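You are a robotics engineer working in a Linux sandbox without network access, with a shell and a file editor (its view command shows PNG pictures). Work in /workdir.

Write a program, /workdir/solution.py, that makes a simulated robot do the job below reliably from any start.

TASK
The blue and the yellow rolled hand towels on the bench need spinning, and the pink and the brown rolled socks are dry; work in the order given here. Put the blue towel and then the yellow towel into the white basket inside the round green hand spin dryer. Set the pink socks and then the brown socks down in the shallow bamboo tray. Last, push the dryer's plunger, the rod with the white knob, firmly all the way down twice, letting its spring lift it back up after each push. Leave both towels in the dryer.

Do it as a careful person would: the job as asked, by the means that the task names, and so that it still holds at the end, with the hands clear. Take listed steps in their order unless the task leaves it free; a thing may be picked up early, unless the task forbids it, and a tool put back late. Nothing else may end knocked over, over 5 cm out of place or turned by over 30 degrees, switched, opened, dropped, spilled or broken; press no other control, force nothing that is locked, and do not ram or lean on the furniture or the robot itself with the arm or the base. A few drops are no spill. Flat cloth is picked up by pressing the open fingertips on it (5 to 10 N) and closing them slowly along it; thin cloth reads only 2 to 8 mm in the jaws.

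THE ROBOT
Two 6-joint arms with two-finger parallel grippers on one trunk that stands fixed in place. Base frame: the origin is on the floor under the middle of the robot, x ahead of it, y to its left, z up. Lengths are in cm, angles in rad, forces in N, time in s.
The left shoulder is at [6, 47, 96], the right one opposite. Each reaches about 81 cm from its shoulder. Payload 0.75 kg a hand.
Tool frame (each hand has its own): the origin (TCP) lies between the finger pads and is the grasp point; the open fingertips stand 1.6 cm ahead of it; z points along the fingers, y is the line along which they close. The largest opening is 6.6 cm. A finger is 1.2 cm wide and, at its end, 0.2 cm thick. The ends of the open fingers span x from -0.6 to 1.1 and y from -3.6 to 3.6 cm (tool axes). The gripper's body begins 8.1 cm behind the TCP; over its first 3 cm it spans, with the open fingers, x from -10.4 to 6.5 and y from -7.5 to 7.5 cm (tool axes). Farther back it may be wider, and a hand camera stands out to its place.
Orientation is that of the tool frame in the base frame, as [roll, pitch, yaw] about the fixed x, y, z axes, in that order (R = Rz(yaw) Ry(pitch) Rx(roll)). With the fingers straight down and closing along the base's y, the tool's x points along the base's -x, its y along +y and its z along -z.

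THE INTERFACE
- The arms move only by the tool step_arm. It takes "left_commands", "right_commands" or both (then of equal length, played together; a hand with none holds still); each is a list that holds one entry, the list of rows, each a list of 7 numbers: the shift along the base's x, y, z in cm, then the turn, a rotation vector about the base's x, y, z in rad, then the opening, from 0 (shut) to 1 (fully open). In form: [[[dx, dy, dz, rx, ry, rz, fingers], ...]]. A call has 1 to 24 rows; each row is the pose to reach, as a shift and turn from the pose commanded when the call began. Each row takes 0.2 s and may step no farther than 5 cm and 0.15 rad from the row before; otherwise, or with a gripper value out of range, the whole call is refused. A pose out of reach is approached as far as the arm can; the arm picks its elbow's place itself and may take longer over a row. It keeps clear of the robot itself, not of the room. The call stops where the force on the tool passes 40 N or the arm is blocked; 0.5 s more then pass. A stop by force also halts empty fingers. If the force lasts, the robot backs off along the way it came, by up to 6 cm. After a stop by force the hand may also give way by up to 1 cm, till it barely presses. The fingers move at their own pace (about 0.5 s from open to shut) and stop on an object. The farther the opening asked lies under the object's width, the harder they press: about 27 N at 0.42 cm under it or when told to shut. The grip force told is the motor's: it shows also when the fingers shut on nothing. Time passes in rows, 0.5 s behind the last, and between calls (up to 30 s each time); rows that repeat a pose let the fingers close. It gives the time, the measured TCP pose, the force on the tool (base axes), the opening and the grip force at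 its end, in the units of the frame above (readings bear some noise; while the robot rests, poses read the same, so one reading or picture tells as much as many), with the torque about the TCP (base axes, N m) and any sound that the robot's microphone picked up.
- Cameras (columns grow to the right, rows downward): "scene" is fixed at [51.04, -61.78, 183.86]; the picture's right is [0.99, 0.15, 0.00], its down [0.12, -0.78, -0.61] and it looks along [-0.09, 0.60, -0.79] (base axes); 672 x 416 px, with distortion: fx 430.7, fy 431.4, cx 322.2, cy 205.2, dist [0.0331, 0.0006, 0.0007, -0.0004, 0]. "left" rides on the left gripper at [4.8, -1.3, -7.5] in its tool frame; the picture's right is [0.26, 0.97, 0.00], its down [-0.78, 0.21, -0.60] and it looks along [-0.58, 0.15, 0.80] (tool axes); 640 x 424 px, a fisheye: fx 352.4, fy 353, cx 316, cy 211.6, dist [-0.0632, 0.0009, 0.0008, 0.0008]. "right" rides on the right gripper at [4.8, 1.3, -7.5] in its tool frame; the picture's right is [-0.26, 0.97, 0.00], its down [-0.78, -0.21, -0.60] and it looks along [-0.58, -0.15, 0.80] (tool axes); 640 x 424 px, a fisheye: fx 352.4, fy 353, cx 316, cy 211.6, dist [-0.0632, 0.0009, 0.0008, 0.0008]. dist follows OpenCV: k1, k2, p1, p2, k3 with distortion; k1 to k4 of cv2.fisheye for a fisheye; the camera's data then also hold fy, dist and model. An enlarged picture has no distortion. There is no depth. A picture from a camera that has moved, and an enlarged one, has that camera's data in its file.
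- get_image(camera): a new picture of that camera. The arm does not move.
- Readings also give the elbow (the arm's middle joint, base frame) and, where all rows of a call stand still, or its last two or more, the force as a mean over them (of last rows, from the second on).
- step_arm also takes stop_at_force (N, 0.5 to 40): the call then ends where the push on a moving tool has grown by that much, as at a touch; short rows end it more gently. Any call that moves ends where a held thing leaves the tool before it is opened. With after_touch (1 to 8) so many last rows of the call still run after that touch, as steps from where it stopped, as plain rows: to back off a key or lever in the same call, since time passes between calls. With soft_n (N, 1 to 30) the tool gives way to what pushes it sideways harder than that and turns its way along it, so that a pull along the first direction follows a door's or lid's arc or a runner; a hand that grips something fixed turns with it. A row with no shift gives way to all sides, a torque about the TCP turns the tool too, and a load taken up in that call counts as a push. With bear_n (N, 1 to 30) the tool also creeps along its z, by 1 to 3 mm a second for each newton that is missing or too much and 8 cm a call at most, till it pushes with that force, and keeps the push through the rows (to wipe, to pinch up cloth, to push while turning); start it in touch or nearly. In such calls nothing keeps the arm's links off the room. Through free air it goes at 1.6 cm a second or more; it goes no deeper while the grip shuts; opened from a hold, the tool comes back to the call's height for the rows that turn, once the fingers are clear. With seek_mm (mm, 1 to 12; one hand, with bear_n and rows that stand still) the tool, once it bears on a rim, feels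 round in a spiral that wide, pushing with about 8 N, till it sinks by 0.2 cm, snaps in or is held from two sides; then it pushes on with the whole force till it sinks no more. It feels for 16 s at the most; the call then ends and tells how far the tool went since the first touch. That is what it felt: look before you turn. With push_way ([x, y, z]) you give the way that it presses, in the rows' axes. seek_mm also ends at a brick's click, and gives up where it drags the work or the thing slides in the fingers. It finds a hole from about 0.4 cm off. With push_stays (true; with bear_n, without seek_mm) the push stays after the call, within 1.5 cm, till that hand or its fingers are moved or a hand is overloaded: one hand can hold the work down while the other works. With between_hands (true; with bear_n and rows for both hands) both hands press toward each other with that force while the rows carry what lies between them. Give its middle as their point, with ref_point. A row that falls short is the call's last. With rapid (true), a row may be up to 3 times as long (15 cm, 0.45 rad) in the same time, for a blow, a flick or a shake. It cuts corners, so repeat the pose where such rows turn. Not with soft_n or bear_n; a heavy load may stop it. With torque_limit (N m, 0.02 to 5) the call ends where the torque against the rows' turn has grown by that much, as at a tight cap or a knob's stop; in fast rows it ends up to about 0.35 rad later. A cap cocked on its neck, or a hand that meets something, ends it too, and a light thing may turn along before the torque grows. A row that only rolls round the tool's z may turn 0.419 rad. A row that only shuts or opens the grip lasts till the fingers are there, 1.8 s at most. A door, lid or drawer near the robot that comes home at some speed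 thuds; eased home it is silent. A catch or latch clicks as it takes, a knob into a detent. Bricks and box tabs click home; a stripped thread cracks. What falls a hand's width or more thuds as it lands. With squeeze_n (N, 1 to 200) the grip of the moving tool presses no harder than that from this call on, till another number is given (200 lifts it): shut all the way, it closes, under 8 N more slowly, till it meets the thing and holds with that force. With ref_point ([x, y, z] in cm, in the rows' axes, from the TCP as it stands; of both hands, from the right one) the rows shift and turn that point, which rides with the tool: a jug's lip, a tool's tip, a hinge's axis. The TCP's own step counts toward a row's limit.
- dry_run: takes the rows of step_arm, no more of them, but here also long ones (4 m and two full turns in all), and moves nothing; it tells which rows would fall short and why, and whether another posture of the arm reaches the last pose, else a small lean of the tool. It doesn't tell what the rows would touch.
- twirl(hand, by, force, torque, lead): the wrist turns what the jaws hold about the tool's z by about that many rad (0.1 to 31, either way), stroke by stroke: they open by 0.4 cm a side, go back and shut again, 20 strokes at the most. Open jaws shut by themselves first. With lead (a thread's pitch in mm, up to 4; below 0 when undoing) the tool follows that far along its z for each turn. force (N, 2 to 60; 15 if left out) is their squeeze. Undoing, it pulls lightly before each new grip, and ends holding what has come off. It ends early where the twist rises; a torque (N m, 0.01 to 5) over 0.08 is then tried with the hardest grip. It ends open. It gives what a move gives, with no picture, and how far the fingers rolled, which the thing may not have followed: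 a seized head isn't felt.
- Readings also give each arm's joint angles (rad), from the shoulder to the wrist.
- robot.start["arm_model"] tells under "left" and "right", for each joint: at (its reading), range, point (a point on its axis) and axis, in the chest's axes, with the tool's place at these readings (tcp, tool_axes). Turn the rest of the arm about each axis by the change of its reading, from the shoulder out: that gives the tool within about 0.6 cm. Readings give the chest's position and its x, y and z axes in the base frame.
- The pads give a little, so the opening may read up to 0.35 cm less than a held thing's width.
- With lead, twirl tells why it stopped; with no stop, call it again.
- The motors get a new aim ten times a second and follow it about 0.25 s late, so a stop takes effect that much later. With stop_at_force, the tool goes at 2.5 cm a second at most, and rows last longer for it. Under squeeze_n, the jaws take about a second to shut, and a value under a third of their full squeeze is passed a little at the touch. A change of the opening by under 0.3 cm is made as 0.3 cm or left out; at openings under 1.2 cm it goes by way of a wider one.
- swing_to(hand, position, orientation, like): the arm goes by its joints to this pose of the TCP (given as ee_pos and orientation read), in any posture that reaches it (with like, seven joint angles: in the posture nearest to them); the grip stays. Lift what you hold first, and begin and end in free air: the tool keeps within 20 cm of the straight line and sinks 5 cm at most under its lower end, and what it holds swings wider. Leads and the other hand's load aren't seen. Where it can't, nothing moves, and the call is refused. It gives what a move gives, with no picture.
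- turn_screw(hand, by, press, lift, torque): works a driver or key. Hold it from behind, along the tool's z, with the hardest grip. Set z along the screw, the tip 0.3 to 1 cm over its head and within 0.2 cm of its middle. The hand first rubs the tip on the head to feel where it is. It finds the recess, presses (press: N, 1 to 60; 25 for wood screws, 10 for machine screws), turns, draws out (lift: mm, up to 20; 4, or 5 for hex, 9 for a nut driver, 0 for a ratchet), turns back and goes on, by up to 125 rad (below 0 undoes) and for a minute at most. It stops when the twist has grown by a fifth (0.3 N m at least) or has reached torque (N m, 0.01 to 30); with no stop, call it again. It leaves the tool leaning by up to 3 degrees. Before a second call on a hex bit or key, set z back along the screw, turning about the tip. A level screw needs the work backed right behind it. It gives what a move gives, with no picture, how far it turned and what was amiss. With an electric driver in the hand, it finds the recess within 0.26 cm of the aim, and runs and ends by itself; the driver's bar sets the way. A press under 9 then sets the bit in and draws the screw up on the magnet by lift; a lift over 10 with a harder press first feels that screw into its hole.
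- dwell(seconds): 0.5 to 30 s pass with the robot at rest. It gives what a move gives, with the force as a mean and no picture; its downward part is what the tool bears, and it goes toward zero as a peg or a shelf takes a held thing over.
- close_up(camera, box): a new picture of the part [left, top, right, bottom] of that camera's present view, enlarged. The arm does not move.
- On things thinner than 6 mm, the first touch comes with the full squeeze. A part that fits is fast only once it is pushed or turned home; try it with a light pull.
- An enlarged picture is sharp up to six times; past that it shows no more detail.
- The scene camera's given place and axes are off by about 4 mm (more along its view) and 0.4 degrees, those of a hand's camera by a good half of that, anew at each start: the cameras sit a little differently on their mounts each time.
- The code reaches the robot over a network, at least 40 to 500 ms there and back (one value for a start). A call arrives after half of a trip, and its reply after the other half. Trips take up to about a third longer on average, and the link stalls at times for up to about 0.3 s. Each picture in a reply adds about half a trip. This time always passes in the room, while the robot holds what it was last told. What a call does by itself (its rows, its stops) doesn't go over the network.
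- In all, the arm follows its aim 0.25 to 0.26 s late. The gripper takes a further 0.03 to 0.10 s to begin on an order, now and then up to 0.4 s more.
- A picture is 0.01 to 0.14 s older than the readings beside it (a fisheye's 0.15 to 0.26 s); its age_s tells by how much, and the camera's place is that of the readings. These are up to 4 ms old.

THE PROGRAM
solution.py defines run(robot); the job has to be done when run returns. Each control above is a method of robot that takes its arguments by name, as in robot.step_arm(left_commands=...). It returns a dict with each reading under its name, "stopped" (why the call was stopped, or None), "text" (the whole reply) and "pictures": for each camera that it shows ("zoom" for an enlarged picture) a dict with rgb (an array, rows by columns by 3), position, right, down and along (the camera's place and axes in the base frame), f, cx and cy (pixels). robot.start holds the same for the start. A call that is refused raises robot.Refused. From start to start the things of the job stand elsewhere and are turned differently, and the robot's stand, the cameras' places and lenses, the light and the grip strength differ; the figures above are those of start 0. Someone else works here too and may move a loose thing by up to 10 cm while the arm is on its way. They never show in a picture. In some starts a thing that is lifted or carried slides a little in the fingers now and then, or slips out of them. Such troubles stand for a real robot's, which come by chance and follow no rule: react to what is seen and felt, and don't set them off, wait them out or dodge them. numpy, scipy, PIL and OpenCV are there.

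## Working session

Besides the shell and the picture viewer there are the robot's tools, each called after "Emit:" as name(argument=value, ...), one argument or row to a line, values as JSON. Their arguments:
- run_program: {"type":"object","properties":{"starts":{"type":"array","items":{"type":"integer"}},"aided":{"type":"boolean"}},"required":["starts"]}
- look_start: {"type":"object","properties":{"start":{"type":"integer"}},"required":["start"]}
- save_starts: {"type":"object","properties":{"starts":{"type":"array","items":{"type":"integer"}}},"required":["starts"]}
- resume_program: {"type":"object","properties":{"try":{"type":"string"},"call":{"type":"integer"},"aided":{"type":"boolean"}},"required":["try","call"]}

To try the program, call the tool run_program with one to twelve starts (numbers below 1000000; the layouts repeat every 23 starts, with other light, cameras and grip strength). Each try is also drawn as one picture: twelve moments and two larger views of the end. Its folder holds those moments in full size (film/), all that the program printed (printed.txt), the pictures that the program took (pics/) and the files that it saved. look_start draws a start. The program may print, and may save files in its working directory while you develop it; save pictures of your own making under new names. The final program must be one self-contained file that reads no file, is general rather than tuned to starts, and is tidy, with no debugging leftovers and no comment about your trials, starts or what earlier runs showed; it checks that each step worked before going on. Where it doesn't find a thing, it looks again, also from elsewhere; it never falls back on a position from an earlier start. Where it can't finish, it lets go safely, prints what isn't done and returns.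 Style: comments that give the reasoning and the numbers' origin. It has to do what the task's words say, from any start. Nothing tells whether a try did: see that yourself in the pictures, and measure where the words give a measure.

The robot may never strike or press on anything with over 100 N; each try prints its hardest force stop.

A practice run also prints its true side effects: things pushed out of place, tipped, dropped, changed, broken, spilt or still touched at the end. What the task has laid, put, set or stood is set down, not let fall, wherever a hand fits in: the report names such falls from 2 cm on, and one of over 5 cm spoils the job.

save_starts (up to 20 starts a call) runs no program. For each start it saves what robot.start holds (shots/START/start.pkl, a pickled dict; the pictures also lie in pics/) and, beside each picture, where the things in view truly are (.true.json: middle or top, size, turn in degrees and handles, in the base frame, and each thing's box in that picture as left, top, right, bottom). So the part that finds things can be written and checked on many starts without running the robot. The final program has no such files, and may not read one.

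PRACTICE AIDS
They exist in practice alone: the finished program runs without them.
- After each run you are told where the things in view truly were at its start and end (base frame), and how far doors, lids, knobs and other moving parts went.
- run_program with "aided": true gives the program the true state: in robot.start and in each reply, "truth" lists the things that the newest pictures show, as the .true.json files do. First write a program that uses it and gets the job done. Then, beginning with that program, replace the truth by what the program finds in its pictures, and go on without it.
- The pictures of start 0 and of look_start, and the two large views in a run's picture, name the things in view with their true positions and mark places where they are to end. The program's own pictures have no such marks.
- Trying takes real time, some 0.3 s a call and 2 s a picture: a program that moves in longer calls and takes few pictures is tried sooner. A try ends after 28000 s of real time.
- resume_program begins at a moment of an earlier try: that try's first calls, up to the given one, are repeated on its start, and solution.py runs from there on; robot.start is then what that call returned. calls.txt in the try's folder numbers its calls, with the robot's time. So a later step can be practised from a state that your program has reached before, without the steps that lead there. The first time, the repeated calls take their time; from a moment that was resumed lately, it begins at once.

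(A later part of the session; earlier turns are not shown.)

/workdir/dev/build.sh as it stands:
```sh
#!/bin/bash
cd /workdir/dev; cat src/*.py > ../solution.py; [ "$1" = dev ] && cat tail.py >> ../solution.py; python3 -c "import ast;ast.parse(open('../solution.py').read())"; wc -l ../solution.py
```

```bash
cd /workdir/dev; ./build.sh; sed -n 1,470p ../solution.py
```

```text
1803 ../solution.py
"""Load a hand spin dryer with two towels, put two sock rolls in a tray, and pump the dryer twice.

Lengths are in cm, forces in N, and angles in rad unless a name or comment says degrees.
"""
from collections import namedtuple
from types import SimpleNamespace

import cv2
import numpy as np
from scipy.optimize import least_squares
from scipy.spatial.transform import Rotation

UP = np.array([0.0, 0.0, 1.0])

# The measured sizes of the things of the job; heights are above the room's floor.
BENCH_Z = 85.0
TUB_RADIUS, TUB_FOOT_RADIUS, TUB_TOP = 13.0, 12.5, 105.0
BASKET_RADIUS, BASKET_TOP = 11.0, 103.0
BASKET_FLOOR_RADIUS, BASKET_FLOOR = 10.0, 90.2
PLUNGER_OFFSET, PLUNGER_TRAVEL = 16.5, 7.0      # from the tub's axis; from rest to its stop
KNOB_RADIUS, KNOB_THICKNESS, KNOB_TOP = 3.0, 2.0, 107.5
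HOUSING_HALF, HOUSING_TOP = 3.5, 97.5           # the green block that carries the plunger
TRAY_HALF, TRAY_FLOOR, TRAY_TOP = np.array([10.0, 7.5]), 85.4, 86.8
TOWELS, SOCKS = ("blue", "yellow"), ("pink", "brown")
ROLL_SIZE = {"blue": (2.1, 6.25), "yellow": (2.1, 6.25),     # radius, half length
             "pink": (2.75, 4.25), "brown": (2.75, 4.25)}


def unit(v):
    return v / np.linalg.norm(v, axis=-1, keepdims=True)


def heading(angle):
    """The level unit vector at this angle from the base's x."""
    angle = np.asarray(angle, float)
    return np.stack([np.cos(angle), np.sin(angle), np.zeros_like(angle)], -1)


def bearing(v):
    return np.arctan2(v[..., 1], v[..., 0])


def turn(rotation_vector):
    return Rotation.from_rotvec(rotation_vector).as_matrix()


def turn_between(start, end):
    """The rotation vector, in base axes, that takes one orientation to another."""
    return Rotation.from_matrix(end @ np.swapaxes(start, -1, -2)).as_rotvec()


def about(axis, angle):
    """Rotation matrices about the x (0), y (1) or z (2) axis, for an array of angles."""
    angle = np.asarray(angle, float)
    i, j = (axis + 1) % 3, (axis + 2) % 3
    m = np.zeros(angle.shape + (3, 3))
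    m[..., axis, axis] = 1
    m[..., i, i] = m[..., j, j] = np.cos(angle)
    m[..., j, i] = np.sin(angle)
    m[..., i, j] = -np.sin(angle)
    return m


class Cylinder:
    """A roll or the tub; `foot` is the radius at the end that the axis points away from."""

    def __init__(self, centre, axis, radius, half, foot=None):
        self.centre, self.axis = np.array(centre, float), unit(np.array(axis, float))
        self.radius, self.half = radius, half
        self.foot = radius if foot is None else foot

    def moved(self, centre, axis=None):
        return Cylinder(centre, self.axis if axis is None else axis, self.radius, self.half, self.foot)

    def core(self):
        """Five points along the axis, well within the body."""
        return self.centre + np.outer(np.linspace(-1, 1, 5), (self.half - 1.5) * self.axis)

    def ray_gap(self, origin, rays):
        """How far each ray passes outside (+) or inside (-) the outline.

        A convex body is the meet of its tangent planes, so this is the largest distance
        to a tangent plane among those that run parallel to the ray.
        """
        cos = rays @ self.axis
        along = self.axis - cos[:, None] * rays
        sin = np.maximum(np.linalg.norm(along, axis=1), 1e-6)
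        along /= sin[:, None]
        offset = origin - self.centre
        u, v = along @ offset, np.abs(np.cross(rays, along) @ offset)
        phi = np.linspace(0, np.pi, 37)
        axial = sin[:, None] * np.cos(phi)
        radial = np.sqrt(1 - np.minimum(axial ** 2, 1))
        support = np.maximum(self.half * axial + self.radius * radial,
                             -self.half * axial + self.foot * radial)
        return (u[:, None] * np.cos(phi) + v[:, None] * np.sin(phi) - support).max(1)

    def distance(self, points):
        """Signed distance of points from the surface."""
        offset = points - self.centre
        along = offset @ self.axis
        across = np.sqrt(np.maximum((offset ** 2).sum(-1) - along ** 2, 0))
        return corner_distance(across - self.radius, np.abs(along) - self.half)


def corner_distance(a, b):
    """Signed distance from a body, given the distances from two of its faces that meet squarely."""
    return np.hypot(np.maximum(a, 0), np.maximum(b, 0)) + np.minimum(np.maximum(a, b), 0)


def lying_roll(colour, xy, angle, floor=BENCH_Z):
    radius, half = ROLL_SIZE[colour]
    return Cylinder([xy[0], xy[1], floor + radius], heading(angle), radius, half)


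def standing_tub(xy):
    return Cylinder([xy[0], xy[1], (TUB_TOP + BENCH_Z) / 2], UP, TUB_RADIUS,
                    (TUB_TOP - BENCH_Z) / 2, TUB_FOOT_RADIUS)


# ---------------------------------------------------------------- pictures

# The bench in neutral light: red, and green and blue as shares of it (hue 33 degrees, saturation 0.38).
WOOD_TONE = (0.6, 0.829, 0.62)
# The part of the bench's level that the arms can reach, as least and greatest x and y.
# The robot faces the bench, so the farther two thirds of this are over the wood.
WORK_AREA = np.array([[18.0, -65.0], [80.0, 60.0]])
ON_BENCH = np.maximum(WORK_AREA, [40.0, -np.inf])


class Picture:
    """A camera picture with its geometry and its pixels sorted by colour.

    `tones` gathers the wood's colour from all of this camera's pictures, since one alone may be full of shade.
    """

    def __init__(self, data, tones, tub):
        self.rgb = np.asarray(data["rgb"])
        self.smooth = cv2.GaussianBlur(self.rgb.astype(np.float32) / 255, (0, 0), 1.0)
        self.size = np.array(self.rgb.shape[1::-1])
        self.origin = np.array(data["position"], float)
        self.axes = np.array([data["right"], data["down"], data["along"]], float).T
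        self.focal = np.array([data["f"], data.get("fy", data["f"])])
        self.middle = np.array([data["cx"], data["cy"]])
        self.fisheye = data.get("model") == "fisheye"
        self.dist = np.array(data.get("dist", np.zeros(4)), float)
        tones.extend(self._wood_tones(tub))
        self.masks = colour_masks(self.smooth, np.median(tones or [WOOD_TONE], axis=0))

    def _wood_tones(self, tub):
        """A list with the wood's colour, or an empty one if too little wood shows.

        In warm light the white basket, the floor and the walls look like wood, so only pixels on the bench count.
        The second pass sorts them with the first one's colour cast taken out.
        """
        pixels = np.mgrid[:self.size[0]:10, :self.size[1]:10].reshape(2, -1).T
        colours, places = self.smooth[pixels[:, 1], pixels[:, 0]], self.on_level(pixels, BENCH_Z)[:, :2]
        usable = ((places > ON_BENCH[0]) & (places < ON_BENCH[1])).all(1)
        usable &= (colours.max(1) > 0.3) & (colours.max(1) < 0.97)      # neither grainy nor clipped
        if tub is not None:
            usable &= tub.ray_gap(self.origin, self.rays(pixels)) > 2
        tone = WOOD_TONE
        for _ in range(2):
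            hue, sat, _ = neutral_hsv(colours[None], tone)
            likely = (usable & (hue > 22) & (hue < 44) & (sat > 0.25) & (sat < 0.58))[0]
            # This is the range of the wood's colour if a camera's channels are off by a fifth.
            possible = (usable & (hue > 10) & (hue < 75) & (sat > 0.13) & (sat < 0.75))[0]
            wood = likely if likely.sum() > possible.sum() / 4 else possible
            if wood.mean() < 0.02:
                return []
            red, green, blue = np.median(colours[wood], axis=0)
            tone = red, green / red, blue / red
        return [tone]

    def _distort(self, r):
        k = self.dist if self.fisheye else self.dist[:2]
        return r * (1 + sum(c * r ** (2 * n + 2) for n, c in enumerate(k)))

    def project(self, points):
        local = (np.asarray(points, float) - self.origin) @ self.axes
        off_axis = np.maximum(np.hypot(local[..., 0], local[..., 1]), 1e-9)
        r = np.minimum(np.arctan2(off_axis, local[..., 2]), 1.5)
        r = self._distort(r if self.fisheye else np.minimum(np.tan(r), 2.0))
        return self.middle + self.focal * local[..., :2] * (r / off_axis)[..., None]

    def rays(self, pixels):
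        flat = (np.asarray(pixels, float) - self.middle) / self.focal
        seen = np.maximum(np.linalg.norm(flat, axis=-1, keepdims=True), 1e-9)
        r = seen
        for _ in range(8):
            r = r * seen / self._distort(r)
        angle = r if self.fisheye else np.arctan(r)
        return np.concatenate([flat / seen * np.sin(angle), np.cos(angle)], -1) @ self.axes.T

    def on_level(self, pixels, z):
        rays = self.rays(pixels)
        return self.origin + rays * (z - self.origin[2]) / np.minimum(rays[..., 2:], -1e-3)

    def sample(self, image, points, outside=0):
        """The image's values where these points show."""
        pixels = np.round(self.project(points)).astype(int)
        inside = ((pixels >= 0) & (pixels < self.size)).all(-1)
        pixels = np.clip(pixels, 0, self.size - 1)
        return np.where(inside, image[pixels[..., 1], pixels[..., 0]], outside)

    def colours(self, points):
        return np.stack([self.sample(self.smooth[..., channel], points) for channel in range(3)], -1)

    def any_of(self, names):
        return np.any([self.masks[name] for name in names], axis=0)

    def hide_fingers(self, position, axes, width):
        """The glossy fingers mirror the colours near them, so they are blanked by their known shape."""
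        corners = np.array([[x, y, z] for x0, x1, thick, z in ((-0.2, 0.9, 0.2, 1.6), (-1.7, 2.0, 1.3, -2.2),
                                                               (-2.7, 3.0, 2.2, -5.0), (-2.7, 2.8, 2.2, -6.6))
                            for x in (x0, x1) for y in (width / 2, width / 2 + thick)])
        covered = np.zeros(self.rgb.shape[:2], np.uint8)
        for sign in (1, -1):
            pixels = self.project(position + (corners * [1, sign, 1]) @ axes.T)
            cv2.fillConvexPoly(covered, cv2.convexHull(np.round(pixels).astype(np.int32)), 1)
        covered = cv2.dilate(covered, np.ones((17, 17), np.uint8)) > 0
        self.masks = {name: mask | covered if name == "black" else mask & ~covered
                      for name, mask in self.masks.items()}

    def shift(self, pivot, offset, twist):
        """Turn the camera about a point and then move it."""
        self.origin = pivot + offset + turn(twist) @ (self.origin - pivot)
        self.axes = turn(twist) @ self.axes

    def blobs(self, colour, least=25):
        """The patches of a colour, largest first, each as a mask and its middle pixel."""
        count, labels, stats, middles = cv2.connectedComponentsWithStats(self.masks[colour].astype(np.uint8))
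        order = sorted(range(1, count), key=lambda n: -stats[n, cv2.CC_STAT_AREA])
        return [(labels == n, middles[n]) for n in order[:25] if stats[n, cv2.CC_STAT_AREA] >= least]

    def outline(self, mask, hiders, inside, count=100):
        """Rays through the mask's edges that face away from the pixel `inside`,
        except where the picture's frame or a hider makes that edge."""
        contours, _ = cv2.findContours(mask.astype(np.uint8), cv2.RETR_EXTERNAL, cv2.CHAIN_APPROX_NONE)
        if not contours:
            return np.zeros((0, 3))
        edge = np.concatenate(contours)[:, 0]
        hidden = self.any_of(hiders).astype(np.uint8)
        hidden[[0, -1]] = hidden[:, [0, -1]] = 1
        hidden = cv2.dilate(hidden, np.ones((9, 9), np.uint8))
        beyond = np.round(edge + 4 * unit(edge - inside + 1e-6)).astype(int).clip(0, self.size - 1)
        edge = edge[(hidden[edge[:, 1], edge[:, 0]] == 0) & ~mask[beyond[:, 1], beyond[:, 0]]]
        return self.rays(edge[::len(edge) // count + 1])


def neutral_hsv(image, tone):
    """Hue, saturation and value with the camera's colour cast taken out, given the `tone` that it shows the wood in.
    The hue is in degrees from -60 on, which keeps pink in one piece; the wood has a value of 1."""
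    level, green, blue = tone
    gains = np.float32([1, WOOD_TONE[1] / green, WOOD_TONE[2] / blue])
    hue, sat, value = cv2.split(cv2.cvtColor(image * gains, cv2.COLOR_RGB2HSV))
    return (hue + 60) % 360 - 60, sat, value / level


def colour_masks(image, tone):
    """Sort the pixels by colour."""
    hue, sat, value = neutral_hsv(image, tone)
    chroma = sat * value
    # In shade, wood and brown wool both grow more saturated and turn by some degrees toward yellow.
    warm = hue - 15 * (sat - 0.4)
    coloured = chroma > 0.08
    # The yellow towel keeps a hue of 44 degrees and more; wood comes up to that in deep shade only.
    yellowish = (hue > 41.5 + 12 * np.maximum(0.9 - value, 0)) & (hue < 65)
    masks = {
        "green": coloured & (hue > 68) & (hue < 135) & (sat > 0.42),
        "blue": coloured & (hue > 182) & (hue < 235) & (sat > 0.33),
        "pink": coloured & (hue > -45) & (hue < 5) & (sat > 0.2) & (value > 0.3),
        "yellow": yellowish & (sat > 0.26) & (value > 0.3 + np.maximum(0.6 - sat, 0) * 1.8),
        "brown": coloured & (warm > 8) & (warm < 26) & (sat > 0.25) & (chroma > 0.11) & (value < 1.0),
        "wood": (warm > 27) & (warm < 41) & ~yellowish & (sat > 0.2) & (value > 0.4),
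        "white": (sat < 0.2) & (value > 0.7),
        "black": (value < 0.4) & (chroma < 0.1),
    }
    # Opening removes the thin fringes where two other colours blend.
    masks = {name: morph(mask, cv2.MORPH_OPEN, 5) for name, mask in masks.items()}
    # Closing bridges the shaded spiral in the yellow towel's end, which has the colour of wood.
    masks["yellow"] = morph(masks["yellow"], cv2.MORPH_CLOSE, 11)
    masks["wood"] &= ~masks["yellow"]
    return masks


def morph(mask, operation, size):
    kernel = cv2.getStructuringElement(cv2.MORPH_ELLIPSE, (size, size))
    return cv2.morphologyEx(mask.astype(np.uint8), operation, kernel) > 0


# ---------------------------------------------------------------- finding things

HIDERS = ("black", "green", *ROLL_SIZE)       # the colours of what may hide the bench: arms, tub and rolls


def in_work_area(point):
    return bool(((point[:2] > WORK_AREA[0]) & (point[:2] < WORK_AREA[1])).all())


def soften(residuals, scale):
    """Cauchy's loss in the form of a residual: what lies far beyond `scale` hardly pulls any more."""
    return scale * np.sign(residuals) * np.sqrt(np.log1p((residuals / scale) ** 2))


def robust_fit(residuals, guess, scales):
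    """Least squares that trusts far-off points less from one scale to the next; gives the values and the cost."""
    for scale in scales:
        result = least_squares(residuals, guess, args=(scale,), max_nfev=25)
        guess = result.x
    return guess, result.cost


def hiders_of(colour):
    """What may stand in front of a thing and cut its outline short."""
    return ["black"] if colour == "green" else [other for other in HIDERS if other != colour]


def outline_shares(picture, body, mask):
    """Of the body's outline: the share that shows the mask, and the share that shows bare bench.
    Third, the share of the mask that spills over the outline; fourth, the share of wood in a band around it."""
    toward = unit(body.centre - picture.origin)
    first = unit(np.cross(toward, [0.1, 0.7, 0.7]))
    grid = np.linspace(-1.4, 1.4, 44) * np.hypot(body.radius, body.half)
    points = (body.centre + grid[:, None, None] * first + grid[:, None] * np.cross(toward, first)).reshape(-1, 3)
    gaps = body.ray_gap(picture.origin, unit(points - picture.origin))
    inside, around = points[gaps < -0.25], points[(gaps > 1) & (gaps < 3)]
    if not len(inside):
        return 0.0, 1.0, 1.0, 0.0
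    pixels = np.argwhere(mask)[:, ::-1]
    spill = body.ray_gap(picture.origin, picture.rays(pixels[::len(pixels) // 300 + 1])) > 0.5
    wood = picture.masks["wood"]
    shown = picture.sample(~picture.any_of(HIDERS), around)
    return (picture.sample(mask, inside).mean(), picture.sample(wood, inside).mean(), spill.mean(),
            (picture.sample(wood, around).sum() + 1) / (shown.sum() + 1))


def tub_outline(picture, tub, within):
    inside = picture.project(tub.centre + UP * tub.half / 2)
    # Green also shows in specks through the basket's holes.
    patches = sum((mask for mask, _ in picture.blobs("green", 300)), np.zeros_like(picture.masks["green"]))
    rays = picture.outline(patches, hiders_of("green"), inside, 500)
    return rays[np.abs(tub.ray_gap(picture.origin, rays)) < within]


def find_tub(picture):
    """The upright cylinder whose outline best fits a green patch, and the share of that outline that is met."""
    best, best_share = None, 0.25
    for _, middle in picture.blobs("green", 500)[:4]:
        for height in (TUB_TOP, (TUB_TOP + BENCH_Z) / 2):
            tub = standing_tub(picture.on_level(middle, height))
            for within, scales in ((12, (4, 1.5)), (3, (1, 0.3))):
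                rays = tub_outline(picture, tub, within)
                if len(rays) < 30 or not in_work_area(tub.centre):
                    break
                tub = standing_tub(robust_fit(lambda p, s: soften(standing_tub(p).ray_gap(picture.origin, rays), s),
                                              tub.centre[:2], scales)[0])
            else:
                # The share is counted in sectors around the line of sight.
                met = picture.project(picture.origin + tub_outline(picture, tub, 0.5)) - picture.project(tub.centre)
                share = len(np.unique(np.floor(bearing(met) / np.pi * 18))) / 36
                seen, bare, _, _ = outline_shares(picture, tub, picture.masks["green"])
                if share > best_share and seen > 0.15 and bare < 0.1:
                    best, best_share = tub, share
    return best, best_share


def knob_agreement(picture, tops):
    """For each place of the knob's top, 0 to 1: is there an even white disc with an edge all round?"""
    spokes = heading(np.arange(32) * np.pi / 16)
    # Seen aslant, the far half of the outline is the knob's upper edge and the near half its lower one.
    sight = unit(tops - picture.origin)
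    rim = KNOB_RADIUS * spokes + 0.7 * np.clip(4 * sight @ spokes.T, -1, 1)[..., None] * UP
    middles = tops[:, None] - UP * KNOB_THICKNESS / 2

    def colours(scale):
        return 255 * picture.colours(middles + scale * rim)

    white = picture.sample(picture.masks["white"], middles + 0.75 * rim)
    shown = picture.sample(~picture.masks["black"], middles + 1.2 * rim)
    edge = np.minimum(np.abs(colours(0.85) - colours(1.15)).max(-1) / 30, 1)
    uneven = np.median(np.abs(colours(0.3) - colours(0.55)).max(-1), axis=1)
    return (white * shown * edge).sum(1) / np.maximum(shown.sum(1), 20) / (1 + (uneven / 12) ** 2)


def peak(places, scores, band=0.1):
    """The middle of the plateau at the top of the scores."""
    return np.average(places, axis=0, weights=np.maximum(scores - scores.max() + band, 0))


def plunger_agreement(picture, tub, angles):
    """For each bearing from the tub's axis, -2 to 2: how well knob and housing are seen there.

    The housing's points speak for it where they are green, against it where they show something else,
    and not at all where they are hidden. The knob counts less, since other things are white too.
    """
    feet = np.append(tub.centre[:2], 0) + PLUNGER_OFFSET * heading(angles)
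    block = np.array([[a, b, z] for a in (-2, 0, 2) for b in (-2.5, 0, 2.5) for z in (87, 90, 93, HOUSING_TOP - 1.5)])
    points = (feet[:, None] + block @ np.swapaxes(about(2, angles), 1, 2)).reshape(-1, 3)
    votes = picture.sample(picture.masks["green"] - 2.0 * ~picture.any_of(HIDERS), points)
    # Knob and rod hide the housing from above, and the tub does so from the far side.
    knobs = np.repeat(feet + UP * KNOB_TOP, len(block), axis=0) - picture.origin
    rays = unit(points - picture.origin)
    votes[np.linalg.norm(np.cross(knobs, rays), axis=1) < KNOB_RADIUS + 1] = 0
    votes[tub.ray_gap(picture.origin, rays) < 0.8] = 0
    return knob_agreement(picture, feet + UP * KNOB_TOP) ** 2 + votes.reshape(len(angles), -1).mean(1)


def floor_under(picture, pixel, tub):
    """The floor that a roll at this pixel lies on: the basket's if it shows through the tub's mouth."""
    at_rim = picture.on_level(pixel, TUB_TOP)
    inside = picture.origin[2] > TUB_TOP and np.linalg.norm((at_rim - tub.centre)[:2]) < TUB_RADIUS
    return BASKET_FLOOR if inside else BENCH_Z


class Sighting:
    """A roll in one picture: where it lies, the rays through its outline, the share of it in view,
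    and how much in the picture speaks against it."""

    def __init__(self, roll, rays, share, misfit):
        self.roll, self.rays, self.share, self.misfit = roll, rays, share, misfit
        self.clear = share > 0.6        # with less in view, its place along its axis is unsure


def fit_roll(picture, colour, mask, rays, floor, start):
    """The lying roll that best fits an outline, searched from `start` (x, y and bearing)."""
    def residuals(p, scale):
        # The faint pull toward the start only settles what hidden ends leave open.
        gaps = lying_roll(colour, p, p[2], floor).ray_gap(picture.origin, rays)
        return np.append(soften(gaps, scale), 0.03 * (p - start)[:2])

    p, cost = robust_fit(residuals, start, (1.0, 0.2))
    roll = lying_roll(colour, p, p[2], floor)
    seen, bare, spill, wood_around = outline_shares(picture, roll, mask)
    misfit = 1.5 * bare + 2 * spill + 3 * cost / len(rays)
    # Cloths and boxes at the back have like colours, but don't lie on bare wood.
    if floor == BENCH_Z:
        misfit += 4 * max(0.3 - wood_around, 0)
    return Sighting(roll, rays, seen, misfit)


def find_roll(picture, colour, tub, expected=None):
    """The lying roll whose outline best fits a patch of this colour, or None."""
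    best, best_score = None, 0.1
    for mask, middle in picture.blobs(colour, 60):
        floor = floor_under(picture, middle, tub)
        guess = picture.on_level(middle, floor + ROLL_SIZE[colour][0])
        # A roll shows 55 square cm at most; the rest allows for a nearer end and for the lens.
        area = mask.sum() * np.linalg.norm(guess - picture.origin) ** 2 / picture.focal.prod()
        starts = [(*guess[:2], angle) for angle in np.arange(4) * np.pi / 4 if in_work_area(guess) and 5 < area < 110]
        # Seen from close by and end on, it looks larger still, so the expected place is tried regardless.
        if expected is not None and (starts or expected.ray_gap(picture.origin, picture.rays([middle]))[0] < 0):
            starts.insert(0, (*expected.centre[:2], bearing(expected.axis)))
        rays = picture.outline(mask, hiders_of(colour), middle) if starts else []
        if len(rays) < 15:
            continue
        fits = [fit_roll(picture, colour, mask, rays, floor, start) for start in starts]
        # For one patch, what counts most is that nothing contradicts the fit; the first wins a close call.
        seen = min(fits, key=lambda fit: fit.misfit - 0.2 * fit.share - 0.02 * (fit is fits[0]))
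        if seen.share - seen.misfit > best_score:
            best, best_score = seen, seen.share - seen.misfit
    return best


def outline_residuals(body, origin, rays, scale):
    """An outline's misfit in standard deviations: a colour edge is good to about 1.5 pixels,
    and its points err alike, so together they count as twelve."""
    sigma = 0.04 + 0.004 * np.linalg.norm(body.centre - origin)
    return soften(body.ray_gap(origin, rays) / sigma, scale) * np.sqrt(12 / max(len(rays), 40))
```

```bash
cd /workdir/dev; sed -n 470,900p ../solution.py
```

```text
def register(picture, pivot, tub, rolls, sightings, doubt):
    """How a hand's camera has to be moved and turned about `pivot` for its picture to fit the known things.

    `doubt` holds the standard deviations of that. The height is left as read, since a picture tells it
    less well than the joints do. The sighted rolls are fitted along with it and returned; one that is
    far from its known place counts as moved and stops serving as a mark.
    """
    names = list(sightings)
    tub_rays = tub_outline(picture, tub, 1.0 + 40 * doubt.turn)

    def placed(p):
        return {name: sightings[name].roll.moved(sightings[name].roll.centre + [x, y, 0],
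                                                 about(2, angle) @ sightings[name].roll.axis)
                for name, (x, y, angle) in zip(names, p[5:].reshape(-1, 3))}

    def residuals(p, scale):
        rotation = turn(p[2:5])
        origin = pivot + [*p[:2], 0] + rotation @ (picture.origin - pivot)
        parts = [p[:2] / doubt.shift, p[2:5] / doubt.turn, 0.02 * p[5:]]
        if len(tub_rays) > 20:
            parts.append(outline_residuals(tub, origin, tub_rays @ rotation.T, scale))
        for name, roll in placed(p).items():
            parts.append(outline_residuals(roll, origin, sightings[name].rays @ rotation.T, scale))
            if name in rolls:
                parts.append(soften((roll.centre - rolls[name].centre)[:2] / 0.5, scale))
                parts.append(soften(np.cross(roll.axis, rolls[name].axis)[2:] / 0.05, scale))
        return np.concatenate(parts)

    p, _ = robust_fit(residuals, np.zeros(5 + 3 * len(names)), (10, 3, 1))
    return np.append(p[:2], 0), p[2:5], placed(p)


def find_tray(picture, middle, span):
    """The tray's x, y and angle within a square of the bench, and the evidence for it (8 at most).

    The tray has the bench's colour, but its rim is a thin bright line between shaded walls. The picture
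    is laid flat at the rim's height and a rectangle slid over it. Each half of each side speaks for it
    if its line stands out more than the bench's grain, against it if less, and not at all if hidden.
    """
    step, grain = 0.2, 0.075
    line = np.arange(-span, span + step / 2, step)
    pixels = picture.project(np.stack(np.meshgrid(line + middle[0], line + middle[1], TRAY_TOP), -1)[:, :, 0])
    grey, wood, clear = (
        cv2.remap(image.astype(np.float32), pixels.astype(np.float32), None, cv2.INTER_LINEAR)
        for image in (np.log(picture.rgb.mean(2) + 10), picture.masks["wood"], ~picture.any_of(HIDERS)))
    clear = cv2.erode(np.floor(clear + 0.01), np.ones((7, 7), np.uint8))
    half = np.round((TRAY_HALF - 0.2) / step).astype(int)

    def best_at(angle):
        warp = cv2.getRotationMatrix2D(((len(line) - 1) / 2,) * 2, np.degrees(angle), 1)
        image, floor, shown = (cv2.warpAffine(flat, warp, flat.shape) for flat in (grey, wood, clear))
        score = 0
        for axis in (0, 1):
            length = half[axis] - 4             # leaves out the rounded corner
            along = (1, length) if axis else (length, 1)
            ridge = np.clip(image - (np.roll(image, 2, axis) + np.roll(image, -2, axis)) / 2, -0.4, 0.4)
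            share = cv2.blur(shown, along)
            contrast = cv2.blur(ridge * shown, along) / np.maximum(share, 0.05)
            # A hand's picture may put a side 0.4 cm off.
            contrast = cv2.dilate(contrast, np.ones((1, 5) if axis else (5, 1), np.uint8))
            evidence = share * np.log(np.clip(contrast / grain, 0.2, np.e))
            score += sum(np.roll(evidence, (side * half[1 - axis], end * length // 2), (axis, 1 - axis))
                         for side in (1, -1) for end in (1, -1))
        score[cv2.blur(floor, tuple(2 * half)) < 0.3] = 0
        score[:half[1]] = score[-half[1]:] = score[:, :half[0]] = score[:, -half[0]:] = 0
        row, column = np.unravel_index(cv2.GaussianBlur(score, (0, 0), 1.5).argmax(), score.shape)
        return score[row, column], angle, middle[:2] + about(2, angle)[:2, :2] @ [line[column], line[row]]

    rough = max((best_at(angle) for angle in np.radians(np.arange(0, 180, 3.0))), key=lambda fit: fit[0])[1]
    scores, angles, places = zip(*(best_at(rough + angle) for angle in np.radians(np.arange(-4, 4.1))))
    return np.append(places[np.argmax(scores)], peak(np.array(angles), np.array(scores), 0.3)), max(scores)


def find_front(picture, tub, tray):
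    """The x at which the wood ends toward the robot. Where that doesn't show, it is the least
    that the tub needs to stand on the bench."""
    xs = tub.centre[0] - np.arange(9, 20, 0.5)
    lines = np.stack(np.meshgrid(xs, np.linspace(tub.centre[1], tray[1] + 8, 50), BENCH_Z), -1)[:, :, 0]
    return xs[np.argmin(picture.sample(picture.masks["wood"], lines).sum(0) > 3)]

# ---------------------------------------------------------------- the arms' geometry

SIDES = ("left", "right")
OPENING, FINGERTIP = 6.6, 1.6
CAMERA = {"left": np.array([4.8, -1.3, -7.5]), "right": np.array([4.8, 1.3, -7.5])}      # in the tool frame
# Link lengths and joint ranges as robot.start["arm_model"] gives them. The upper arm is cranked
# by CRANK, so the elbow is straight at that angle; it is kept 0.22 rad short of straight.
SHOULDER = {"left": np.array([6.0, 47.0, 96.0]), "right": np.array([6.0, -47.0, 96.0])}
UPPER_ARM, FOREARM, WRIST_TO_TCP, CRANK = 30.59, 30.0, 19.97, 0.196
JOINT_LOW = np.array([-2.0, -1.2, CRANK + 0.22, -2.6, 0.25, -2.95])     # joint 5: clear of the wrist's singularity
JOINT_HIGH = np.array([2.0, 1.17, 2.6, 2.6, 2.12, 2.95])


def forward(side, joints):
    """The TCP, the tool's axes, the wrist and the elbow, for an array of joint angles."""
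    q = np.moveaxis(np.asarray(joints, float), -1, 0)
    waist = about(2, q[0])
    elbow = SHOULDER[side] + UPPER_ARM * (waist @ about(1, q[1] + CRANK))[..., 2]
    forearm = waist @ about(1, q[1] + q[2]) @ about(2, q[3])
    wrist = elbow + FOREARM * forearm[..., 2]
    axes = forearm @ about(1, q[4]) @ about(2, q[5])
    return wrist + WRIST_TO_TCP * axes[..., 2], axes, wrist, elbow


def inverse(side, position, axes):
    """Joint angles with the elbow up, and by how much (cm, or tenths of a rad) the pose is beyond the arm."""
    wrist = position - WRIST_TO_TCP * axes[..., 2] - SHOULDER[side]
    span = np.linalg.norm(wrist, axis=-1)
    bend = np.arccos(np.clip((span ** 2 - UPPER_ARM ** 2 - FOREARM ** 2) / (2 * UPPER_ARM * FOREARM), -1, 1))
    waist = bearing(wrist)
    shoulder = (np.arccos(wrist[..., 2] / span) - CRANK
                - np.arctan2(FOREARM * np.sin(bend), UPPER_ARM + FOREARM * np.cos(bend)))
    rest = np.swapaxes(about(2, waist) @ about(1, shoulder + bend + CRANK), -1, -2) @ axes
    joints = np.stack([waist, shoulder, bend + CRANK, np.arctan2(rest[..., 1, 2], rest[..., 0, 2]),
                       np.arccos(np.clip(rest[..., 2, 2], -1, 1)),
                       np.arctan2(rest[..., 2, 1], -rest[..., 2, 0])], -1)
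    beyond = np.abs(joints - np.clip(joints, JOINT_LOW, JOINT_HIGH)).sum(-1)
    return joints, 10 * beyond + np.maximum(span - UPPER_ARM - FOREARM, 0)


def finger_spheres(width):
    """Spheres (x, y, z, radius in the tool frame) that cover both fingers, measured from their outline."""
    one = np.array([[0.25, 0.1, 1.15, 0.5], [0.2, 0.3, 0.0, 0.8], [0.1, 0.5, -1.4, 1.1],
                    [-0.8, 0.8, -3.2, 1.1], [0.8, 0.8, -3.2, 1.1], [-1.6, 1.0, -5.3, 1.3], [1.6, 1.0, -5.3, 1.3]])
    one[:, 1] += width / 2
    return np.concatenate([one, one * [1, -1, 1, 1]])


def palm_spheres(side):
    """The same for the rail, the motors, the camera block (at -x) and the fisheye (at +x)."""
    rail = [[0, y, -8.2, 2.0] for y in (-6.0, -3.5, 3.5, 6.0)]
    return np.array(rail + [[0, 0, -9.8, 3.4], [0, 0, -12.5, 3.6], [0, 0, -15.5, 4.0],
                            [-4.8, 0, -12.0, 1.8], [-8.6, -0.9, -11.6, 2.5], [-8.6, 0.9, -11.6, 2.5],
                            [5.3, 1.4 if side == "right" else -1.4, -8.2, 1.4]])


class Body:
    """One arm as spheres: the roll that it holds (given in the tool frame), fingers, palm and links."""

    FOREARM_RADII = np.array([3.6, 3.5, 3.6, 4.0, 3.8, 3.2, 3.0, 3.0, 3.4, 4.0])    # from the wrist back

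    def __init__(self, arm, width, load=None):
        self.side, self.shift, self.twist, self.easy_bend = arm.side, arm.shift, arm.twist, arm.easy_bend
        held = np.zeros((0, 4)) if load is None else np.insert(
            roll_spheres(load.centre, load.axis, load.radius, load.half), 3, load.radius, axis=1)
        hand = np.concatenate([held, finger_spheres(width), palm_spheres(arm.side)])
        self.local = hand[:, :3]
        self.radii = np.concatenate([hand[:, 3], self.FOREARM_RADII, [3.5, 3.5]]).astype(np.float32)
        # 0 for the roll, 1 for the fingers, 2 for the rest.
        self.part = np.searchsorted([len(held), len(held) + 14], np.arange(len(self.radii)), "right")

    def joints_for(self, position, axes):
        return inverse(self.side, position - self.shift, self.twist.T @ axes)

    def centres(self, joints):
        tcp, axes, _, elbow = forward(self.side, joints)
        tcp, axes, elbow = (tcp + self.shift)[..., None, :], self.twist @ axes, (elbow + self.shift)[..., None, :]
        wrist = tcp - WRIST_TO_TCP * axes[..., None, :, 2]
        return np.concatenate([
            tcp + self.local @ np.swapaxes(axes, -1, -2),
            wrist + (elbow - wrist) * np.linspace(0, 1, len(self.FOREARM_RADII))[:, None],
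            elbow + (SHOULDER[self.side] - elbow) * np.array([[0.2], [0.4]])], -2).astype(np.float32)

    def crowding(self, joints, obstacles, room):
        """A cost for having less than the wanted `room`, and for folding the arm onto itself."""
        centres = self.centres(joints)
        # The camera block stands 8.4 cm ahead of the wrist and 8.6 cm beside the tool's axis.
        bend, roll = joints[..., 4], joints[..., 5]
        block_to_forearm = np.sqrt(np.maximum(
            8.4 ** 2 + 8.6 ** 2 - np.maximum(-8.4 * np.cos(bend) - 8.6 * np.sin(bend) * np.cos(roll), 0) ** 2, 0))
        hand_to_waist = np.linalg.norm((centres[..., :len(self.local), :] - SHOULDER[self.side])[..., :2], axis=-1)
        return (sum(lack(gaps, wanted[self.part], weight)
                    for gaps, wanted, weight in zip(obstacles.gaps(centres, self.radii), room, (1, 2, 4)))
                + 3 * np.maximum(7.5 - block_to_forearm, 0) ** 2 + np.maximum(16 - hand_to_waist.min(-1), 0) ** 2)

    def cost_at(self, position, axes, obstacles, room):
        joints, excess = self.joints_for(position, axes)
        straightness = np.maximum(self.easy_bend - joints[..., 2], 0)
        return 30 * excess + 10 * straightness ** 2 + self.crowding(joints, obstacles, room)


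def roll_spheres(centre, axis, radius, half):
    """The centres of five spheres of the roll's own radius."""
    return centre[..., None, :] + axis[..., None, :] * (half - radius / 2) * np.linspace(-1, 1, 5)[:, None]


def sphere_distance(points, centres, radii):
    """Each point's distance from the nearest of these spheres."""
    squares = ((points ** 2).sum(-1)[..., None] + (centres ** 2).sum(-1)[..., None, :]
               - 2 * points @ np.swapaxes(centres, -1, -2))
    return (np.sqrt(np.maximum(squares, 0)) - radii).min(-1)


def lack(gaps, wanted, weight):
    """The cost of the worst gap: mild for a tight one, steep for an overlap."""
    return weight * np.maximum(wanted - gaps, 0).max(-1) ** 2 + 15 * np.maximum(np.minimum(wanted, 0) - gaps, 0).max(-1)


class Obstacles:
    """What an arm has to keep clear of, as distances from its spheres."""

    def __init__(self, tub, plunger_bearing, tray, rolls, other_arm=None, knob=True):
        self.tub, self.tray, self.rolls, self.other_arm, self.knob = tub[:2], tray, rolls, other_arm, knob
        self.outward = heading(plunger_bearing)[:2]
        # The appliances stand behind the things of the job, so nothing reaches far past these.
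        self.back = max([tub[0] + TUB_RADIUS, tray[0] + TRAY_HALF[1]] + [r.centre[0] for r in rolls]) + 12

    def gaps(self, points, radii):
        """Each sphere's distance from the rigid things, from the light ones, and from the floor under it."""
        x, y, z = points[..., 0] - self.tub[0], points[..., 1] - self.tub[1], points[..., 2]
        r = np.hypot(x, y)
        taper = (BASKET_RADIUS - BASKET_FLOOR_RADIUS) / (BASKET_TOP - BASKET_FLOOR)
        inner = BASKET_FLOOR_RADIUS + taper * (np.minimum(z, BASKET_TOP) - BASKET_FLOOR) - 0.2
        rigid = np.minimum(corner_distance(np.maximum(inner - r, r - TUB_RADIUS), z - BASKET_TOP),
                           corner_distance(np.abs(r - TUB_RADIUS + 0.3) - 0.3, z - TUB_TOP))
        along, across = x * self.outward[0] + y * self.outward[1], y * self.outward[0] - x * self.outward[1]
        from_rod = np.hypot(along - PLUNGER_OFFSET, across)
        rigid = np.minimum(rigid, corner_distance(from_rod - 1.3 * HOUSING_HALF, z - HOUSING_TOP))
        if self.knob:
            rigid = np.minimum(rigid, corner_distance(from_rod - KNOB_RADIUS, z - KNOB_TOP))
        # The drain spout stands 4.4 cm out of the tub's foot, opposite the plunger.
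        spout = corner_distance(np.hypot(along + 15, across) - 2.3, z - BENCH_Z - 4)
        rigid = np.minimum(rigid, self.back - points[..., 0])
        if self.other_arm is not None:
            rigid = np.minimum(rigid, sphere_distance(points, *self.other_arm))
        in_tray = np.abs((points[..., :2] - self.tray[:2]) @ about(2, self.tray[2])[:2, :2]) - TRAY_HALF
        from_edge = corner_distance(in_tray[..., 0], in_tray[..., 1])
        light = np.minimum(spout, corner_distance(np.abs(from_edge + 0.3) - 0.3, z - TRAY_TOP))
        for roll in self.rolls:
            light = np.minimum(light, roll.distance(points))
        floor = np.where(r < TUB_RADIUS, BASKET_FLOOR, np.where(from_edge < 0, TRAY_FLOOR, BENCH_Z))
        return rigid - radii, light - radii, z - floor - radii


# ---------------------------------------------------------------- planning

# The room wanted from rigid things, light things and the floor (rows) for the held roll, the fingers
# and the rest of the arm (columns). The soft arm stops within 1 cm of its aim and trails by 2 cm on the way.
WORKING_ROOM = np.array([[1.2, 1.2, 3.0], [1.5, 1.0, 1.5], [-9.0, 0.5, 2.0]], np.float32)
GRASPING_ROOM = np.array([[1.2, 1.2, 3.0], [1.5, 1.0, 1.5], [-9.0, 0.4, 1.2]], np.float32)
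HOVERING_ROOM = np.array([[2.5, 3.0, 3.0], [2.5, 2.5, 3.0], [3.0, 3.0, 3.0]], np.float32)
TRAVELLING_ROOM = np.array([[3.5, 4.0, 4.0], [3.0, 3.0, 3.0], [3.0, 3.0, 3.0]], np.float32)
LOOKING_ROOM = np.array([[7.0] * 3, [8.0] * 3, [15.0] * 3], np.float32)
HOPELESS = 30.0         # a plan's cost from which it is out of reach or runs into something
AWKWARD = 8.0           # a plan's cost from which the hand lies flat or is cramped
RELAY_COST = 4.0        # laying a roll down on the way is worth avoiding at the price of a slightly awkward grasp
RAKING_WIDTH = 1.5      # the fingers' gap for drawing a roll along with both tips
ANY_ANGLE = (-np.pi, np.pi)
RANDOM = np.random.default_rng(0)


def minimise(cost, bounds, near=None, count=4000):
    """A random search that narrows around its best samples; `cost` takes one array for each variable.
    With `near`, an earlier plan is only adjusted."""
    low, high = np.array(bounds, float).T
    size = high - low
    least, most = np.array([(-np.inf, np.inf) if bound is ANY_ANGLE else bound for bound in bounds]).T
    if near is None:
        # A third of the samples are drawn toward the middle of the bounds, where the plain solutions lie.
        pull = np.minimum(RANDOM.uniform(0, 3, (count, 1)), 1)
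        samples = (low + high) / 2 + pull * size * RANDOM.uniform(-0.5, 0.5, (count, len(low)))
    else:
        samples = np.clip(near + size * 0.04 * RANDOM.normal(size=(300, len(low))), least, most)
        samples[0] = near

    def costs_of(values):
        return cost(*values.T) + (0 if near is None else 30 * (((values - near) / size) ** 2).sum(1))

    costs = costs_of(samples)
    for spread in 0.1 * 0.68 ** np.arange(0 if near is None else 3, 9):
        best = np.argsort(costs)[:16]
        fresh = np.repeat(samples[best], 20, 0) + size * spread * RANDOM.normal(size=(320, len(low)))
        fresh = np.clip(fresh, least, most)
        samples, costs = np.concatenate([samples[best], fresh]), np.concatenate([costs[best], costs_of(fresh)])
    return samples[costs.argmin()], costs.min()


def beyond(value, limit):
    return np.maximum(np.abs(value) - limit, 0)


def drawn_back(position, axes, distance):
    return position - np.asarray(distance)[..., None] * axes[..., 2], axes


class Hold(namedtuple("Hold", "offset rise pitch")):
    """How a roll sits in the fingers: the TCP's offset along its axis and rise above it, and the tool's pitch."""

    def tool_pose(self, centre, frame, lean):
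        """The TCP and axes for a roll that runs along the frame's x, with the hand leaning about the roll."""
        frame = frame @ about(0, np.pi + lean)
        offset, rise = np.asarray(self.offset)[..., None], np.asarray(self.rise)[..., None]
        return centre + offset * frame[..., 0] - rise * frame[..., 2], frame @ about(1, self.pitch)

    def load(self, colour):
        """The roll in the tool frame."""
        back = about(1, -self.pitch)
        return Cylinder(back @ [-self.offset, 0, self.rise], back[:, 0], *ROLL_SIZE[colour])


def plan_view(arm, target, tub, obstacles, tried=()):
    """A pose from which the hand's camera looks steeply at a point, from none of the directions tried."""
    body = arm.body()

    def sight(azimuth, slant):
        return about(2, azimuth) @ about(1, np.pi - slant)

    def pose(azimuth, slant, spin, distance):
        # The fingers leave the picture free around the line 0.45 rad from the tool's z.
        frame = sight(azimuth, slant)
        axes = frame @ about(2, spin) @ about(1, 0.45)
        return target - np.asarray(distance)[..., None] * frame[..., 2] - axes @ CAMERA[arm.side], axes

    def cost(azimuth, slant, spin, distance):
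        position, axes = pose(azimuth, slant, spin, distance)
        rays = sight(azimuth, slant)[..., 2]
        total = body.cost_at(position, axes, obstacles, LOOKING_ROOM) + 3 * slant ** 2 + ((distance - 34) / 8) ** 2
        total += 0.3 * ((body.joints_for(position, axes)[0] - arm.joints) ** 2).sum(1)
        if tub.distance(target) > 0:
            behind_tub = tub.distance(target - rays[:, None] * np.arange(8, 40, 4)[:, None]).min(1)
            total += 0.2 * np.maximum(7 - behind_tub, 0) ** 2
            spacing = 0.6
        else:
            # The tub's rim hides the near part of the basket's floor unless the view is almost straight down.
            at_rim = target + rays * (TUB_TOP - target[2]) / rays[:, 2:] - tub.centre
            total += 0.25 * beyond(np.hypot(at_rim[:, 0], at_rim[:, 1]), 3) ** 2
            spacing = 0.25
        return total + sum(12 * np.maximum(1 - np.linalg.norm(rays - ray, axis=1) / spacing, 0) for ray in tried)

    values, total = minimise(cost, [ANY_ANGLE, (0, 1.1), ANY_ANGLE, (26, 55)])
    return SimpleNamespace(cost=total, pose=pose(*values), ray=sight(*values[:2])[:, 2])


class Grasping:
    """Ways to grasp a lying roll that runs along the bearing `way`."""

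    def __init__(self, arm, radius, obstacles):
        self.body, self.obstacles, self.slack = Body(arm, OPENING), obstacles, OPENING / 2 - radius - 0.25

    def poses(self, centre, way, skew, lean, offset, rise, pitch):
        """The poses with the roll squeezed, with the open fingers round it, and over it.

        A leaning hand keeps its lower finger close to the roll, since the bench leaves that finger no other room.
        """
        position, axes = Hold(0, rise, pitch).tool_pose(centre + np.asarray(offset)[..., None] * heading(way),
                                                        about(2, way + skew), lean)
        aside = self.slack * np.clip((np.abs(lean) - 0.25) / 0.4, 0, 1) * np.sign(axes[..., 2, 1])
        around = position + np.asarray(aside)[..., None] * axes[..., 1], axes
        return (position, axes), around, drawn_back(*around, np.minimum(8 / np.abs(axes[..., 2, 2]), 10))

    def cost(self, centre, way, skew, lean, offset, rise, pitch):
        """Best is an upright hand, square to the roll and at its middle."""
        _, around, hover = self.poses(centre, way, skew, lean, offset, rise, pitch)
        return (self.body.cost_at(*around, self.obstacles, GRASPING_ROOM)
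                + self.body.cost_at(*hover, self.obstacles, WORKING_ROOM)
                + 4 * lean ** 2 + 1.5 * pitch ** 2 + 20 * skew ** 2 + 3 * (rise - 0.2) ** 2 + 0.15 * offset ** 2)


def cramping(offset, pitch):
    """About what a hold adds to the cost of a release in the basket, whose rim leaves a pitched hand little room."""
    return 15 * beyond(pitch, 0.6) ** 2 + 3 * np.abs(pitch * offset)


def plan_grasp(arm, roll, obstacles, way, for_basket, near=None):
    """A grasp across the lying roll, with the tool's x roughly along the bearing `way`."""
    grasping, reach = Grasping(arm, roll.radius, obstacles), roll.half - 1.5
    way = bearing(roll.axis * np.sign(roll.axis @ heading(way)))

    def cost(skew, lean, offset, rise, pitch):
        return grasping.cost(roll.centre, way, skew, lean, offset, rise, pitch) + for_basket * cramping(offset, pitch)

    values, _ = minimise(cost, [(-0.45, 0.45), (-0.8, 0.8), (-reach, reach), (0, 1.0), (-1.3, 1.3)], near)
    shut, pose, hover = grasping.poses(roll.centre, way, *values)
    hold = Hold(*values[2:])
    clear = roll.radius / max(np.cos(hold.pitch), 0.6) + FINGERTIP + 0.8 - hold.rise
    # Fingertips that hardly get past the roll's axis squeeze it out.
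    shallow = FINGERTIP - hold.rise < 0.75
    return SimpleNamespace(cost=grasping.cost(roll.centre, way, *values), values=values, way=way, hold=hold,
                           shallow=shallow, shut=shut, pose=pose, poised=drawn_back(*pose, clear), hover=hover)


def plan_rake(arm, roll, obstacles, near=None):
    """How nearly shut fingers can reach over a far roll, dent its top and draw it toward the arm."""
    body = Body(arm, RAKING_WIDTH)
    across = np.cross(roll.axis, UP)
    outward = across * np.sign(across @ (roll.centre - SHOULDER[arm.side]))

    def poses(skew, tilt, spin, offset, over, height, stroke):
        axes = about(2, bearing(-outward) + skew) @ about(0, np.pi) @ about(1, -tilt) @ about(2, spin)
        tip = roll.centre + np.stack([offset, over, height], -1) @ [roll.axis, outward, UP]
        start, end = (drawn_back(p, axes, FINGERTIP) for p in (tip, tip - np.multiply.outer(stroke, outward)))
        return drawn_back(*start, 10), (start[0] + UP * 3, axes), start, end

    def cost(skew, tilt, spin, offset, over, height, stroke):
        hover, above, start, end = poses(skew, tilt, spin, offset, over, height, stroke)
        gaps = roll.distance(body.centres(body.joints_for(*start)[0])) - body.radii
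        drawn = roll.centre - np.multiply.outer(stroke, outward)
        rigid, light, _ = obstacles.gaps(roll_spheres(drawn, roll.axis, roll.radius, roll.half), roll.radius)
        return (sum(body.cost_at(*pose, obstacles, GRASPING_ROOM) for pose in (hover, above, start, end)) / 2
                + 20 * (gaps[:, body.part == 1].min(1) + 0.7) ** 2 + lack(gaps[:, body.part == 2], 1.0, 4)
                + lack(rigid, 4.0, 1) + lack(light, 2.0, 2)
                + 2 * height + np.maximum(3 - over, 0) + 0.5 * (10 - stroke)
                + 0.3 * offset ** 2 + 2 * skew ** 2 + spin ** 2)

    bounds = [(-1.2, 1.2), (0.2, 1.3), (-1.2, 1.2), (-3.5, 3.5), (1.0, 5.0), (0, 2.5), (3, 10)]
    values, total = minimise(cost, bounds, near)
    hover, above, start, end = poses(*values)
    return SimpleNamespace(cost=total, values=values, hover=hover, above=above, start=start, end=end)


def release_width(colour):
    """Wide enough to free the roll; a wider hand has less room in the basket."""
    return min(2 * ROLL_SIZE[colour][0] + 1.0, OPENING)


class Laying:
    """Ways to lay a held roll down at (x, y) from a point of a floor.

    The pitch may differ somewhat from the hold's: the roll pivots in the soft pinch as its lower end lands.
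    """

    def __init__(self, arm, colour, hold, origin, obstacles):
        self.body, self.hold, self.obstacles = Body(arm, release_width(colour)), hold, obstacles
        self.radius, self.half = ROLL_SIZE[colour]
        self.origin = origin + UP * self.radius

    def centre(self, x, y):
        return self.origin + np.stack([x, y, 0 * x], -1)
```

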